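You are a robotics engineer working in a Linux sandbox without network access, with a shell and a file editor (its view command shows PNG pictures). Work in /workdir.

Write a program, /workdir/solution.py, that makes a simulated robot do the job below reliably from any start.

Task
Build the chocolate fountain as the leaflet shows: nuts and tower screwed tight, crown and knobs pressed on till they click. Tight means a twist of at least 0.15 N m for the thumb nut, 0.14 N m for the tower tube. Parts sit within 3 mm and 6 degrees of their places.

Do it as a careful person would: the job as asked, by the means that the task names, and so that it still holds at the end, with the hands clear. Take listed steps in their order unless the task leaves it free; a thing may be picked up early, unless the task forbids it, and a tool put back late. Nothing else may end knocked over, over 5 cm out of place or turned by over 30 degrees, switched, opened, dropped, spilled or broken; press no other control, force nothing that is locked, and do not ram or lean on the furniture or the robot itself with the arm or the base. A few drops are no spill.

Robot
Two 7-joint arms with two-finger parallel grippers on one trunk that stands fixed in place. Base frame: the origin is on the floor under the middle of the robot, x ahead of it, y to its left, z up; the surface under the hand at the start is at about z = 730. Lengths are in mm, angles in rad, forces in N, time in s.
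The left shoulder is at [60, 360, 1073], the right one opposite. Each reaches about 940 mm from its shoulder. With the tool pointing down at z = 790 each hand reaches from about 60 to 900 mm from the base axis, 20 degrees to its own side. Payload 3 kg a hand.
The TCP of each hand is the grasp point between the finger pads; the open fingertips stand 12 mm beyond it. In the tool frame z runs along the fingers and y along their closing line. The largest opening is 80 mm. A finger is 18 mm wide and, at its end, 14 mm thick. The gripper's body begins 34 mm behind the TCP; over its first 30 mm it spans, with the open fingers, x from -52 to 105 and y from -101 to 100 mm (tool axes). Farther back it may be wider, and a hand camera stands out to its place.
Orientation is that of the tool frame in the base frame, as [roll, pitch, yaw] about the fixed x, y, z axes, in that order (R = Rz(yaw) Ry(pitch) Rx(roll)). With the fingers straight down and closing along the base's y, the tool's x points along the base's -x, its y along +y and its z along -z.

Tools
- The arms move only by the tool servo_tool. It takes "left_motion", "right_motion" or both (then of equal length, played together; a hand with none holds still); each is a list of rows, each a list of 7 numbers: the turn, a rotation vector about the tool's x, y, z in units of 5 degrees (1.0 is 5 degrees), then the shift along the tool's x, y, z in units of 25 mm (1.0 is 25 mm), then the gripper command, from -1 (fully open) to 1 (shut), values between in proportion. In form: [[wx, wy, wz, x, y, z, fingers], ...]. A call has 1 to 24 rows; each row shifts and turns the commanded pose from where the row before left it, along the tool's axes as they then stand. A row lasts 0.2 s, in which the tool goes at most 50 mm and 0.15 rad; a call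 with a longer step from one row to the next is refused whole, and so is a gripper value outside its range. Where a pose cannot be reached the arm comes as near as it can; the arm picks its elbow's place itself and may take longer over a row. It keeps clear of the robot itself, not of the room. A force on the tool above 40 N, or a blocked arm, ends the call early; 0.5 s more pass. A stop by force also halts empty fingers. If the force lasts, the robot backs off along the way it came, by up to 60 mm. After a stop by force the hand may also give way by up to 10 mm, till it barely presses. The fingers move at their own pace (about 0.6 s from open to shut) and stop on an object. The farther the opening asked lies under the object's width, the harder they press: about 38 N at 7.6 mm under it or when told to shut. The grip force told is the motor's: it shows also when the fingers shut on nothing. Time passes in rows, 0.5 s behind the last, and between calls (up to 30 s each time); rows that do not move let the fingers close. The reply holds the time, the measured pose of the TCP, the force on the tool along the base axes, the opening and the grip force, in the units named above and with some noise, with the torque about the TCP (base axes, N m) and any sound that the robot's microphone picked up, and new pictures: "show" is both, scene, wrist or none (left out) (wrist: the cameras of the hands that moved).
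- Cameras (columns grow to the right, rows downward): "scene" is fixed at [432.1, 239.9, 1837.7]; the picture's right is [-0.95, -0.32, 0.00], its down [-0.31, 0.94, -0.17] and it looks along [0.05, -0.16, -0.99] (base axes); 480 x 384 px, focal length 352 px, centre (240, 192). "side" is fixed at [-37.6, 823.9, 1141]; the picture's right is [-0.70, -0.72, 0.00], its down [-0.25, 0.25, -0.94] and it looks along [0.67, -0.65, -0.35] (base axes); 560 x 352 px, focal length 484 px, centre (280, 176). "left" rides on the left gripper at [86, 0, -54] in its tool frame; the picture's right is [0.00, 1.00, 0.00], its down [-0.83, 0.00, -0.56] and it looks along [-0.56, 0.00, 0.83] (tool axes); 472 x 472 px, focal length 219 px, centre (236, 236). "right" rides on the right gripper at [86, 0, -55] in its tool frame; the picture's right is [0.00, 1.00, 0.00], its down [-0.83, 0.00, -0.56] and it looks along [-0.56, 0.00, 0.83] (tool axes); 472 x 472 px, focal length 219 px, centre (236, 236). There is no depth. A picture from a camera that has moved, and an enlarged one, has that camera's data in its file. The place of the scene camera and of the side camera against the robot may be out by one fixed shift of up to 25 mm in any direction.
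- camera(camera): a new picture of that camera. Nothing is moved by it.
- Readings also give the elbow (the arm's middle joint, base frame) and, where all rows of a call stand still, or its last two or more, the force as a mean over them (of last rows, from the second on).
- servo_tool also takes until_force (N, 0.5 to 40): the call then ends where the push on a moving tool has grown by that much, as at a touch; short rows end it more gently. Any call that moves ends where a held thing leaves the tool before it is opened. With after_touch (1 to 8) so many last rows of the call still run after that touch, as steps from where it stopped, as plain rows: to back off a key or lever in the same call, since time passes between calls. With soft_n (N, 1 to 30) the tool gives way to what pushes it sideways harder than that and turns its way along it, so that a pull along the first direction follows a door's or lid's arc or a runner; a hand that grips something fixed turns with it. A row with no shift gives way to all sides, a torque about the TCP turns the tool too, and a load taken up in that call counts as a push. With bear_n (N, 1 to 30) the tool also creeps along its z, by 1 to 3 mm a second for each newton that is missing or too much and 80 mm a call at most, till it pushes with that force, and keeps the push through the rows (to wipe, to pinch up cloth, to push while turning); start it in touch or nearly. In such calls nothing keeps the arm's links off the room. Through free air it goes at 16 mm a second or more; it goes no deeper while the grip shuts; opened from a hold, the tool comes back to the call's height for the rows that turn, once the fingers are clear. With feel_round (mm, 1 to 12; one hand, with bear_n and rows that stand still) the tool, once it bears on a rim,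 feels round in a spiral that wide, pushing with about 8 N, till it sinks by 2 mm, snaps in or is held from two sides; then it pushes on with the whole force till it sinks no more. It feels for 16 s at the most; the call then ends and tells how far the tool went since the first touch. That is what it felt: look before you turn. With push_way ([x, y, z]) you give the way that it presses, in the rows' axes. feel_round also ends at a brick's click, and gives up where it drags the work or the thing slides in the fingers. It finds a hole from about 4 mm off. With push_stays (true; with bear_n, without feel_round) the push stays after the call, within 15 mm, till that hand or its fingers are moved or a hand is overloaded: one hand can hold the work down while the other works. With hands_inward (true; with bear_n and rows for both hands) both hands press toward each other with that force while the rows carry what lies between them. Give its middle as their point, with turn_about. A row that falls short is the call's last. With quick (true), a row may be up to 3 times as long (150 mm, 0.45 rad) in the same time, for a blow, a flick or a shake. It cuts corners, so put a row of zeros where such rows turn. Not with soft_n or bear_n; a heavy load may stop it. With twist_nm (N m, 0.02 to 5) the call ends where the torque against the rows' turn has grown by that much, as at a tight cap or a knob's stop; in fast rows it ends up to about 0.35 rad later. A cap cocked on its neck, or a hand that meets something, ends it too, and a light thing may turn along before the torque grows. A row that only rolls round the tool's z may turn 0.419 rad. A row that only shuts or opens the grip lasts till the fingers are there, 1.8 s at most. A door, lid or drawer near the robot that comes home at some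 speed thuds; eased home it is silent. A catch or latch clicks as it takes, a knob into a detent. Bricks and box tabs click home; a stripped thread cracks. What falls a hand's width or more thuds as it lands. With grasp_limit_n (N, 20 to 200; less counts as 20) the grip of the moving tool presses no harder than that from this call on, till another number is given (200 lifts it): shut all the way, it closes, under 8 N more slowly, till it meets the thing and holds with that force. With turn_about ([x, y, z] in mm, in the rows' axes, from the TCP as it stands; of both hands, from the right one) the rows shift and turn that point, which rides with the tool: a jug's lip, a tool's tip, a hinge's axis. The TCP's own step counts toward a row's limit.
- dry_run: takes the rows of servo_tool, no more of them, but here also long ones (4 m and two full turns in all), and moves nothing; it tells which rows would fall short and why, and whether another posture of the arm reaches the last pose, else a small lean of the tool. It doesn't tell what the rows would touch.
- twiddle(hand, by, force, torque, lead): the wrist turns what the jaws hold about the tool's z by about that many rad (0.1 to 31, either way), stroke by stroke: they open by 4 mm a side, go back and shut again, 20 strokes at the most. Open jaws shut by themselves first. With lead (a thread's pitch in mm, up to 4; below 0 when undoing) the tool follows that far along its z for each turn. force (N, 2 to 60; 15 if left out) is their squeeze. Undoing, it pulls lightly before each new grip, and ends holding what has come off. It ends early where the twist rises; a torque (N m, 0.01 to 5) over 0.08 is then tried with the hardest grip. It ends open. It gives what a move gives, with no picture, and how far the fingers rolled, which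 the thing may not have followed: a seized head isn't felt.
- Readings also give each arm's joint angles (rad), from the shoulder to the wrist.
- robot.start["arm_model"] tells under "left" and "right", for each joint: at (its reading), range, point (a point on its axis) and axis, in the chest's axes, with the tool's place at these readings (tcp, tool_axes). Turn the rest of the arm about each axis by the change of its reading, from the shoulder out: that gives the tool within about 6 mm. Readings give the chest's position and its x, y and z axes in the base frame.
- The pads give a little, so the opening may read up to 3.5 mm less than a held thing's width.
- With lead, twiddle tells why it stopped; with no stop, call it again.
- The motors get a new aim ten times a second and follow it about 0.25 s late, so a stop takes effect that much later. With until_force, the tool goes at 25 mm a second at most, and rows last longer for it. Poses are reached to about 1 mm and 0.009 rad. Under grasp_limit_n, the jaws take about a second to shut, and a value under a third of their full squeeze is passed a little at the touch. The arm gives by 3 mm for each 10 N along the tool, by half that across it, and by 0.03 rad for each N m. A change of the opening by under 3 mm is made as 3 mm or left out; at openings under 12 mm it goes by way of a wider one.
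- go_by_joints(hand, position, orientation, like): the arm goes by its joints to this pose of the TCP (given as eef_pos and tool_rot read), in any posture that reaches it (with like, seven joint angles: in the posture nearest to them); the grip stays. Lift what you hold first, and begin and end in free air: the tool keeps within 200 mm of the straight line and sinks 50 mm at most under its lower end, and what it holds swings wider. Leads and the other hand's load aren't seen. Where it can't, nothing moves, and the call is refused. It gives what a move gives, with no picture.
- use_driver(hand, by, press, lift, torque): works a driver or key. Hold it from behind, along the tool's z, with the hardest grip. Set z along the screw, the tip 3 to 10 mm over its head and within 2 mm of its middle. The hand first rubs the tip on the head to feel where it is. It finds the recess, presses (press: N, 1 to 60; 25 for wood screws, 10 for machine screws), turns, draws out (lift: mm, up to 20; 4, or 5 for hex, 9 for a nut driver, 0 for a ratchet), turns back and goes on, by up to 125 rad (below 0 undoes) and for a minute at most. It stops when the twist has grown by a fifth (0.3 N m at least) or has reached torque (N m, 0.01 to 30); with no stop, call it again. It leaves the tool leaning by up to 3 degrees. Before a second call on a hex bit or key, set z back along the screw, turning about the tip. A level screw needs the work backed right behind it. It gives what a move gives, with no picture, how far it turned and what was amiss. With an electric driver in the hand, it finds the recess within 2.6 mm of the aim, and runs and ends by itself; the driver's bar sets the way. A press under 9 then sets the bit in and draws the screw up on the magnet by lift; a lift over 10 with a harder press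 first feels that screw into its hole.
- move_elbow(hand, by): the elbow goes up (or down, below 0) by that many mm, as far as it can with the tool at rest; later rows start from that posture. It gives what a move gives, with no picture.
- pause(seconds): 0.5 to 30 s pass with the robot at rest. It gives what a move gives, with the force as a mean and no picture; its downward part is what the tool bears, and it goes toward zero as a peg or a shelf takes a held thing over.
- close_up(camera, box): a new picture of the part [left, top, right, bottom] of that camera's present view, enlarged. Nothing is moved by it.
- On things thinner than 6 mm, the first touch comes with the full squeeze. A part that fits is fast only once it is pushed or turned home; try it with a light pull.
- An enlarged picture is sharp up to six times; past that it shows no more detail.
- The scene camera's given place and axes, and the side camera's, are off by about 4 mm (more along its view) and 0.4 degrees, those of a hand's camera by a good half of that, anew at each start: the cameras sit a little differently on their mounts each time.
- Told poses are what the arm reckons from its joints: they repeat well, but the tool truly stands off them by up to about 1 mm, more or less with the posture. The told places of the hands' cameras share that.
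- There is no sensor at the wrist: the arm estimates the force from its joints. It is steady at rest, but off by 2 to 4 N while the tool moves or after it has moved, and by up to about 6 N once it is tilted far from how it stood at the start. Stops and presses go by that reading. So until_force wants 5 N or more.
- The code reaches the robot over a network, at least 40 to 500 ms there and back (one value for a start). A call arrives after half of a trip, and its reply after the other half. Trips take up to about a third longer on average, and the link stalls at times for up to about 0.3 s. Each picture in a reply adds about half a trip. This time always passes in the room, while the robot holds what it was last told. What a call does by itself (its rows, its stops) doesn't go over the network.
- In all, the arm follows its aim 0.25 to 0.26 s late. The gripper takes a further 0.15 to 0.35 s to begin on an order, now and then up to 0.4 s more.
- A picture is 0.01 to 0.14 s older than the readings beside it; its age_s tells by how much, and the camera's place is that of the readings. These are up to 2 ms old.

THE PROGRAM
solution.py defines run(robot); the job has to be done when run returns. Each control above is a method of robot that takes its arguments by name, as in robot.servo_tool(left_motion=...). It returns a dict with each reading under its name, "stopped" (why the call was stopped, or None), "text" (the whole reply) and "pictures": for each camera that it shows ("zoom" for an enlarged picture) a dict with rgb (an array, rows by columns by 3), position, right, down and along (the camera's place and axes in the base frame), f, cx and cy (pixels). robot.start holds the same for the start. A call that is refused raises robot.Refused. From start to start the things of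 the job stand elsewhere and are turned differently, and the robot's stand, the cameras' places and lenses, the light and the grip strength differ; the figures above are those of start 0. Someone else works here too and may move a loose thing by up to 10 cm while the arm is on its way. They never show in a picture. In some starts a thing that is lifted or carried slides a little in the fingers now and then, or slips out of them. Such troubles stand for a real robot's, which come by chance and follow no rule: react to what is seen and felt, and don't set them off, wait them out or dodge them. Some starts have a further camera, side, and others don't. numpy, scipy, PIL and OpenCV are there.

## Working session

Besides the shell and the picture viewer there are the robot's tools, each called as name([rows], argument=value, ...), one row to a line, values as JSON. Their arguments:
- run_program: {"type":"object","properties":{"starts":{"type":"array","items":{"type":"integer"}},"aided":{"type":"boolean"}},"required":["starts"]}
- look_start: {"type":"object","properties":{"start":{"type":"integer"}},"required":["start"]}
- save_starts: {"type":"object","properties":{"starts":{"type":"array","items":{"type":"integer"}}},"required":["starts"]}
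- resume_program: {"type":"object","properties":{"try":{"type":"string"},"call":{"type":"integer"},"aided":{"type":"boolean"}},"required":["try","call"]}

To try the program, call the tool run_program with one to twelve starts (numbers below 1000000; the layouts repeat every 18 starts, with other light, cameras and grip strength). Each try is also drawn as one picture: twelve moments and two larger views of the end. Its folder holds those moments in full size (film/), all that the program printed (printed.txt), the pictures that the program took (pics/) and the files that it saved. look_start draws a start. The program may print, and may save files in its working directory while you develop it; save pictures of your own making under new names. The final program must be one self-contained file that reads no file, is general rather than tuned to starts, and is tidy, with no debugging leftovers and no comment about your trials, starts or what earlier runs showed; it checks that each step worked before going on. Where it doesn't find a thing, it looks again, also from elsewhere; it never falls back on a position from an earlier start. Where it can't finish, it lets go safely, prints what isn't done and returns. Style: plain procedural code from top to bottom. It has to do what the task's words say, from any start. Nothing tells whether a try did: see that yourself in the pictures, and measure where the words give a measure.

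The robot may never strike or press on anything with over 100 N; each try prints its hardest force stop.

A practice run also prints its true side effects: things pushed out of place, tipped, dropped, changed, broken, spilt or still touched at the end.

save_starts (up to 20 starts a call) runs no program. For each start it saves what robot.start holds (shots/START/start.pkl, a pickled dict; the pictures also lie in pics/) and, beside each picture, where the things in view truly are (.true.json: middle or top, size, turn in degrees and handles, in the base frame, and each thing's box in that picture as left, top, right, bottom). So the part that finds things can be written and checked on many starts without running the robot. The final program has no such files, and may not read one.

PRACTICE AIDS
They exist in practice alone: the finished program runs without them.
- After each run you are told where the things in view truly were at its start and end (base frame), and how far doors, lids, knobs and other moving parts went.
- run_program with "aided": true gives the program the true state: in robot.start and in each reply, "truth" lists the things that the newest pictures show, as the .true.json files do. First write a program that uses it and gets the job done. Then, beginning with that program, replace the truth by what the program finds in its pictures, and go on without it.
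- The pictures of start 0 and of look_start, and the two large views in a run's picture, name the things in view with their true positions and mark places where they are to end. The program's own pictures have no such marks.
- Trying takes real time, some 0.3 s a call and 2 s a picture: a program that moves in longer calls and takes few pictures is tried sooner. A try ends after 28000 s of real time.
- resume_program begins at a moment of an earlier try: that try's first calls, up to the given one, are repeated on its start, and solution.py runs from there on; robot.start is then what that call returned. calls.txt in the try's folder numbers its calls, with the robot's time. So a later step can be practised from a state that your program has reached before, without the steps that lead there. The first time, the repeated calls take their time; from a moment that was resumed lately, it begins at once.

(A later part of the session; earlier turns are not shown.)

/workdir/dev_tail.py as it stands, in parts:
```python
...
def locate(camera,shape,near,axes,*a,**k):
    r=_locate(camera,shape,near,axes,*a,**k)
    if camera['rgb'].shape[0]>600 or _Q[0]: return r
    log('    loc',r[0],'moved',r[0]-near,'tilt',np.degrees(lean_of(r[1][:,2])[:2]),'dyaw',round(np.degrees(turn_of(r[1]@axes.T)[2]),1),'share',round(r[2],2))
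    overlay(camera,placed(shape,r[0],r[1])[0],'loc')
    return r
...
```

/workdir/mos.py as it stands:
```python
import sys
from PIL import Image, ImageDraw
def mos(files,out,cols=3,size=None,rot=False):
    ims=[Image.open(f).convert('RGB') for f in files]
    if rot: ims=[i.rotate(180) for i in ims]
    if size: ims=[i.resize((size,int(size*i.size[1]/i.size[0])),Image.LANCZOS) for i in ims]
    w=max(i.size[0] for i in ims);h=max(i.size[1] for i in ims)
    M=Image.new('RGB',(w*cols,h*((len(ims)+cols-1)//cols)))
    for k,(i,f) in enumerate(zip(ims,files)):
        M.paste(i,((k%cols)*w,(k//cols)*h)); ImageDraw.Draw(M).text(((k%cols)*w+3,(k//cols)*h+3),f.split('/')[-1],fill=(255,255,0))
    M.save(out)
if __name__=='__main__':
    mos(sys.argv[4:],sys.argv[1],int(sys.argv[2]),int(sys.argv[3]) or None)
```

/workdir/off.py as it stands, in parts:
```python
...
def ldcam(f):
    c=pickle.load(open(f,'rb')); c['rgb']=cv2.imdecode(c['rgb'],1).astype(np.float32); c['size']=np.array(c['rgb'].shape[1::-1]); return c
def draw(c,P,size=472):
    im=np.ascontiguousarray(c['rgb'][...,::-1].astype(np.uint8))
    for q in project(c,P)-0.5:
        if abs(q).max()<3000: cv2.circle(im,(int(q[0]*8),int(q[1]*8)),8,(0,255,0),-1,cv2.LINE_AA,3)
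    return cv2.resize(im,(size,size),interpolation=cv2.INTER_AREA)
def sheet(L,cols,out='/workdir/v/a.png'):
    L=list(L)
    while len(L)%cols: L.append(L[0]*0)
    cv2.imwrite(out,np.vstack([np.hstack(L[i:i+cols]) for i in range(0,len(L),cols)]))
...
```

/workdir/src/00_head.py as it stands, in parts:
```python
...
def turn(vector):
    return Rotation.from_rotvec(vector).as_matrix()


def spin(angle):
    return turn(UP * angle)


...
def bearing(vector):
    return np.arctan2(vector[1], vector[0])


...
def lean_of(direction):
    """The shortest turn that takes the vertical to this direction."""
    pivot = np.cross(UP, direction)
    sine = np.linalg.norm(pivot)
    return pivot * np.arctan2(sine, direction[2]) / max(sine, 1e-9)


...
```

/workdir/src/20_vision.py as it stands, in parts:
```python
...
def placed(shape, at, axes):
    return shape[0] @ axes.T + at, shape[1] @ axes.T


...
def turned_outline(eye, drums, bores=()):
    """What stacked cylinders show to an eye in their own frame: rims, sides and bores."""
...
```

```bash
cd /workdir; for s in 100 102 103 55; do echo == $s; cut -c1-260 runs/032_start$s/printed.txt | head -4; done; grep -h -B1 -A0 'did not get where' runs/031_start55/log.txt | cut -c1-300
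```

```text
== 100
carry 2 t54 small tier from [ 392. -282.] back at [ 391.8 -282.1  768.3] the right hand did not get whe / l; the commanded pose is now the measured one -> [([397.0, -279.0, 741.0], 0)]
carry 6 t161 white knob from [344. -89.] pick at [344.  -88.6 748.1] the white knob is not properly /  -> [([378.0, 105.0, 739.0], 0)]
carries 17
== 102
carry 2 t57 small tier from [ 343. -327.] back at [ 386.9 -245.4  819.2] the left hand did not get wher / l; the commanded pose is now the measured one -> [([404.0, -209.0, 741.0], 0)]
carry 3 t88 thumb nut from [ 422. -254.] pick at [ 423.3 -254.3  769.2] the fingers met something on t /  the row's line, as far along as the tool got -> [([435.0, -266.0, 741.0], 74), ([333.0, -25.0, 745.0], 0), ([730.0, -219.0, 745.0], 0)]
carry 12 t296 sleeve from [475. 433.] pick at [476.7 433.6 773. ] the left hand has met somethin /  -> [([373.0, 422.0, 737.0], 0), ([474.0, 436.0, 737.0], 0)]
carry 13 t324 sleeve from [376. 421.] pick at [376.6 421.  771.7] the left hand has met somethin /  -> [([373.0, 422.0, 737.0], 0), ([474.0, 436.0, 737.0], 0)]
== 103
carry 1 t42 thumb nut from [ 401. -272.] pick at [ 401.4 -272.4  801.8] the thumb nut could not be lif / l; the commanded pose is now the measured one -> [([514.0, -151.0, 745.0], 0), ([751.0, -142.0, 745.0], 0), ([401.0, -268.0, 745.0], 0)]
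carries 17
== 55
carry 2 t69 thumb nut from [ 549. -373.] pick at [ 548.9 -372.7  761.4] the thumb nut is not properly  /  -> [([521.0, -466.0, 745.0], 0), ([733.0, -206.0, 745.0], 0), ([719.0, -481.0, 745.0], 0)]
carry 14 t331 foot from [818.  79.] out at [730.6 -47.4 860. ] the left hand did not get wher / l; the commanded pose is now the measured one -> [([827.0, 19.0, 741.0], 180)]
carries 17
#101 servo left=11 t165 [579.6 159.4 792.5] F[0.3 2.5 0.8] M[-0.57  0.03  0.06] o31.3 g0.0 j[ 0.9  0.6 -0.5] stopped in row 11 (left hand): the held thing left the tool; the commanded pose is now the measured one
!! TROUBLE the left hand did not get where it was sent
```

```bash
cd /workdir; cat sh.sh; cat off.py | cut -c1-200; cat ed.py; grep -nE '^-- |checkpoint' runs/031_start70/log.txt | head -14; ls runs/031_start70 | grep -E '^o0[5-9]|^o1[0-4]' | tr '\n' ' '
```

```text
#!/bin/bash
# sh.sh run cols size pattern
cd /workdir/runs/$1; python3 ../../mos.py ../../v/a.png $2 $3 ${@:4}
import glob,json,pickle,time
exec(''.join(open(f).read() for f in sorted(glob.glob('/workdir/src/*.py'))))
np.set_printoptions(precision=2,suppress=True,linewidth=170)
from PIL import Image
def ldjson(n,mount,opening=80):
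    p=json.load(open(n+'.json')); p['rgb']=np.array(Image.open(n+'.png').convert('RGB'))
    return p
def ldcam(f):
    c=pickle.load(open(f,'rb')); c['rgb']=cv2.imdecode(c['rgb'],1).astype(np.float32); c['size']=np.array(c['rgb'].shape[1::-1]); return c
def draw(c,P,size=472):
    im=np.ascontiguousarray(c['rgb'][...,::-1].astype(np.uint8))
    for q in project(c,P)-0.5:
        if abs(q).max()<3000: cv2.circle(im,(int(q[0]*8),int(q[1]*8)),8,(0,255,0),-1,cv2.LINE_AA,3)
    return cv2.resize(im,(size,size),interpolation=cv2.INTER_AREA)
def sheet(L,cols,out='/workdir/v/a.png'):
    L=list(L)
    while len(L)%cols: L.append(L[0]*0)
    cv2.imwrite(out,np.vstack([np.hstack(L[i:i+cols]) for i in range(0,len(L),cols)]))
def truth(s):
    th={}
    for f in glob.glob(f'/workdir/shots/{s%18}/pics/*.true.json'):
        for t in json.load(open(f))['things']: th[(t['name'],tuple(t['centre']))]=t
    return list(th.values())
def scan(c,at,A,z,r0,r1):
    L=np.sqrt(c['rgb'].mean(2)+10); rs=np.arange(r0,r1,.05); an=np.linspace(0,6.28,180)
    P=at+np.stack([rs[:,None]*np.cos(an),rs[:,None]*np.sin(an),z+0*rs[:,None]*an],-1)@A.T
    g=abs(np.gradient(sample(L,project(c,P)),axis=0)); g=np.minimum(g,np.percentile(g,90)).mean(1)
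    return [(round(float(rs[i]),2),round(float(g[i]/g.max()),2)) for i in range(3,len(g)-3) if g[i]==g[i-3:i+4].max() and g[i]>.5*g.max()]
def sub(f,a,b):
    f='/workdir/src/'+f if f[0].isdigit() else f
    import glob; f=glob.glob(f+'*')[0] if not f.endswith('.py') else f
    s=open(f).read(); assert s.count(a)==1,(f,s.count(a),a); open(f,'w').write(s.replace(a,b))
def func(f,name,new):
    import glob,re; f=glob.glob('/workdir/src/'+f+'*')[0]; s=open(f).read()
    m=re.search(r'^def '+name+r'\(.*?(?=\n\n\n|\n*\Z)',s,re.S|re.M); assert m,name
    open(f,'w').write(s[:m.start()]+new.strip('\n')+s[m.end():])
33:-- basin t 77.9
60:=== checkpoint 01 call 52
61:-- seal t 106.8
86:=== checkpoint 02 call 72
87:-- foot t 132.3
112:=== checkpoint 03 call 92
113:-- thumb nut t 163.9
146:=== checkpoint 04 call 120
147:-- thumb nut t 354.6
173:=== checkpoint 05 call 140
174:-- thumb nut t 384.4
199:=== checkpoint 06 call 159
200:-- tube t 407.2
239:=== checkpoint 07 call 192
o052_017_loc.jpg o055_018_find.jpg o056_019_find.jpg o063_020_loc.jpg o063_021_loc.jpg o064_022_loc.jpg o064_023_loc.jpg o066_024_loc.jpg o066_025_loc.jpg o072_026_loc.jpg o076_027_find.jpg o077_028_find.jpg o084_029_loc.jpg o084_030_loc.jpg o085_031_loc.jpg o085_032_loc.jpg o087_033_loc.jpg o087_034_loc.jpg o092_035_loc.jpg o095_036_find.jpg o096_037_find.jpg o103_038_loc.jpg o103_039_loc.jpg o104_040_loc.jpg o104_041_loc.jpg o106_042_loc.jpg o106_043_loc.jpg o120_044_loc.jpg o125_045_find.jpg o126_046_find.jpg o133_047_loc.jpg o133_048_loc.jpg o134_049_loc.jpg o134_050_loc.jpg o136_051_loc.jpg o136_052_loc.jpg o140_053_loc.jpg o143_054_find.jpg o144_055_find.jpg 
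```

```bash
cd /workdir; ./sh.sh 031_start70 4 300 o052_017_loc.jpg o063_020_loc.jpg o084_029_loc.jpg o092_035_loc.jpg o103_038_loc.jpg o133_047_loc.jpg o140_053_loc.jpg o120_044_loc.jpg
```

```text
(no output)
```

View /workdir/v/a.png

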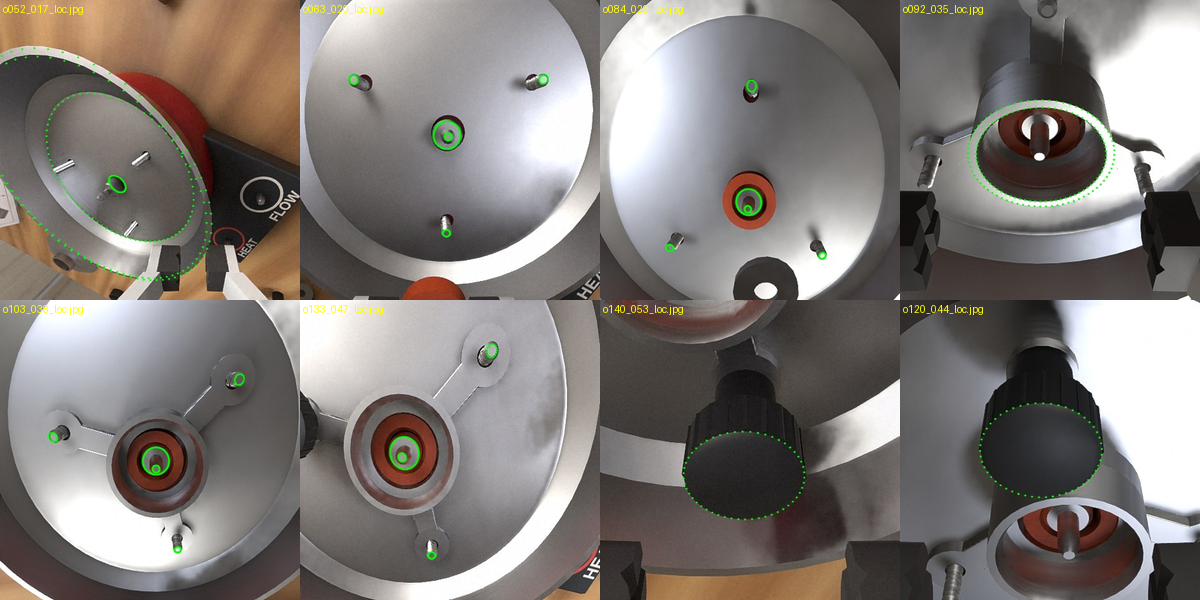

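```bash
cd /workdir; for s in 54 70 74; do ls runs/034_start$s | grep -E '^c' | tail -12 | tr '\n' ' '; echo; done; cat > t23.py <<'E'
exec(open('off.py').read())
L=[]
for s,n in ((54,143),(70,133),(74,92)):
    fs=sorted(glob.glob(f'runs/034_start{s}/c*.pkl'))
    for f in fs[-3:]:
        c=ldcam(f); print(f,c['rgb'].shape,c['at']); L.append(draw(c,np.zeros((0,3)),400))
sheet(L,3)
E
python3 t23.py
```

```text
c091.pkl c092.pkl c109.pkl c110.pkl c127.pkl c128.pkl c129.pkl c134.pkl c138.pkl c143.pkl calls.txt ck_spilt.pkl 
c084.pkl c085.pkl c100.pkl c101.pkl c117.pkl c118.pkl c119.pkl c124.pkl c128.pkl c133.pkl calls.txt ck_spilt.pkl 
c048.pkl c064.pkl c069.pkl c074.pkl c076.pkl c077.pkl c078.pkl c083.pkl c087.pkl c092.pkl calls.txt ck_spilt.pkl 
runs/034_start54/c138.pkl (944, 944, 3) [ 450.9  -220.75 1225.62]
runs/034_start54/c143.pkl (472, 472, 3) [ 567.64 -179.29  871.72]Traceback (most recent call last):
  File "/workdir/t23.py", line 6, in <module>
    c=ldcam(f); print(f,c['rgb'].shape,c['at']); L.append(draw(c,np.zeros((0,3)),400))
  File "<string>", line 9, in ldcam
TypeError: tuple indices must be integers or slices, not str
```

View /workdir/v/a.png

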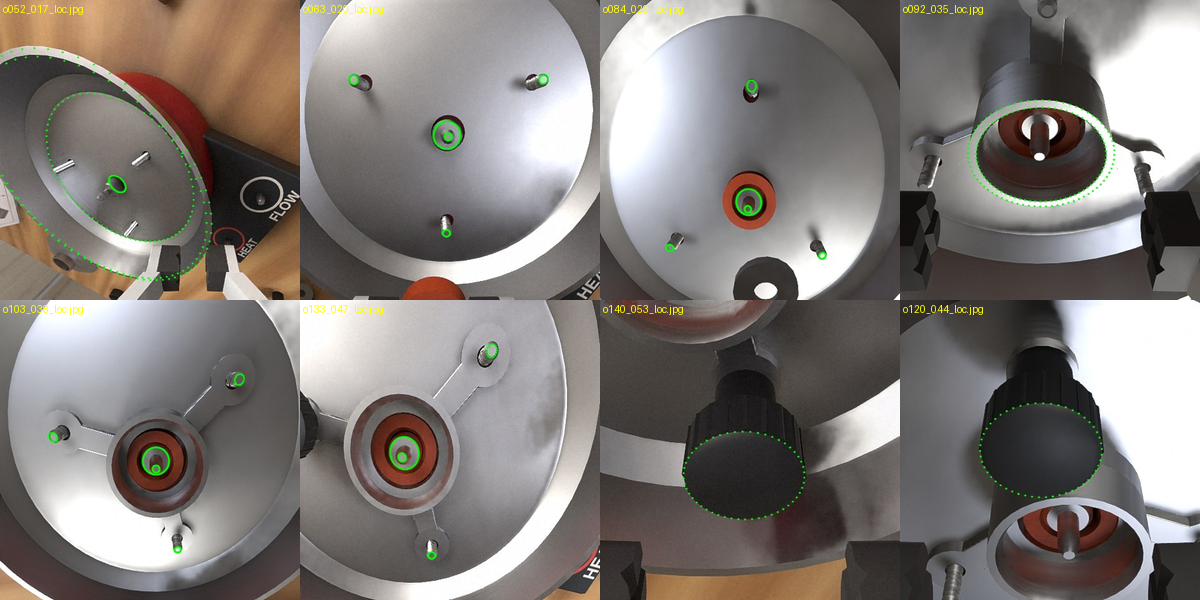

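```bash
cd /workdir; cat > t23.py <<'E'
exec(open('off.py').read())
L=[]
for s,n in ((54,143),(70,133),(74,92)):
    c=ldcam(f'runs/034_start{s}/c{n:03d}.pkl'); print(c['at']); L.append(draw(c,np.zeros((0,3)),400))
for s,n in ((54,138),(70,128),(74,83)):
    c=ldcam(f'runs/034_start{s}/c{n:03d}.pkl'); print(c['at']); L.append(draw(c,np.zeros((0,3)),400))
sheet(L,3)
E
python3 t23.py
```

```text
[ 567.64 -179.29  871.72]
[434.48 -39.58 876.39]
[559.48 401.52 877.98]
[ 450.9  -220.75 1225.62]
[ 450.68 -220.18 1228.71]
[ 451.09  280.91 1230.99]
```

View /workdir/v/a.png

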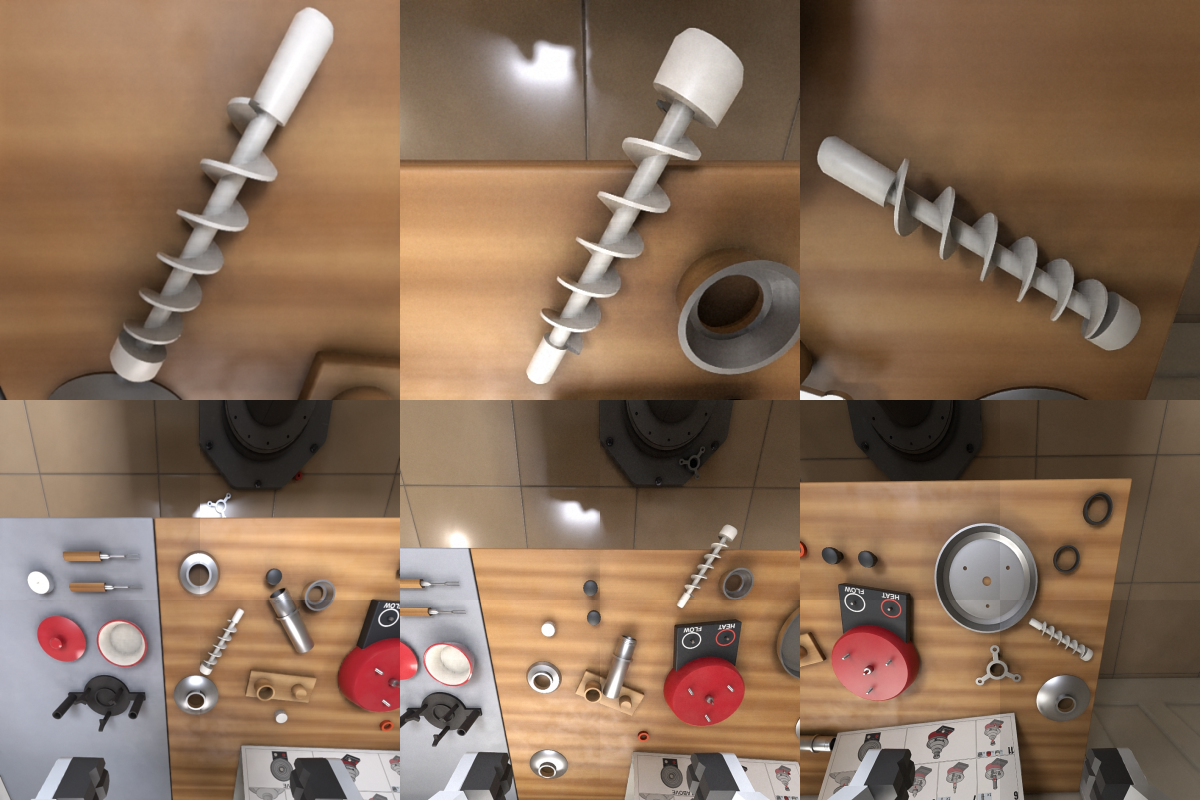

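```bash
cd /workdir; cp -r src src_ctx5; cat > t24.py <<'E'
exec(open('off.py').read())
L=[]
def inv(c,px,z):
    r=c['axes']@np.append((np.array(px)*472/400-c['centre'])/c['f'],1); return c['at']+r*(z-c['at'][2])/r[2]
for s,n,b,t in ((54,143,(133,368),(318,18)),(70,133,(312,45),(138,378)),(74,92,(322,332),(25,150))):
    c=ldcam(f'runs/034_start{s}/c{n:03d}.pkl')
    B,T=inv(c,b,743),inv(c,t,743); d=(T-B)/np.linalg.norm(T-B); A=turn(lean_of(d)); at=T-141*d
    for hub,core,h in ((12,4,15),):
      for it in range(2):
        eye=(c['at']-at)@A
        sh=turned_outline(eye,[(hub,0,h),(core,h,112),(6.6,112,141.5)])
        at,A,share=locate(c,sh,at,A,(8,8,2,0,.03,.06),spin(bearing(A[:,2])))
      print(s,np.linalg.norm(T-B).round(1),at,A[:,2],share)
    best=[]
    for hub in (10.5,11,11.5,12,12.5,13):
      for h in (12,13,14,15,16,17,18):
        sh=turned_outline((c['at']-at)@A,[(hub,0,h)]); best.append((round(locate(c,sh,at,A,(1,.3,.3,0,0,0),spin(bearing(A[:,2])))[2],2),hub,h))
    print(sorted(best)[-4:])
    eye=(c['at']-at)@A
    L.append(draw(c,placed(turned_outline(eye,[(12,0,15),(4,15,112),(6.6,112,141.5)]),at,A)[0],440))
sheet(L,3)
E
python3 t24.py
```

```text
54 143.8 [ 667.47 -212.15  742.68] [-0.88  0.48 -0.  ] 0.47096774193548385
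[(0.46, 12, 13), (0.5, 12, 14), (0.52, 12.5, 13), (0.6, 12.5, 14)]
70 143.6 [414.33  -5.68 742.97] [ 0.88 -0.47 -0.  ] 0.4967741935483871
[(0.42, 10.5, 16), (0.49, 12.5, 16), (0.51, 12.5, 15), (0.56, 12.5, 14)]
74 142.9 [639.74 461.45 743.16] [-0.52 -0.86  0.  ] 0.4806451612903226
[(0.41, 11, 14), (0.43, 12.5, 16), (0.54, 12.5, 14), (0.54, 12.5, 15)]
```

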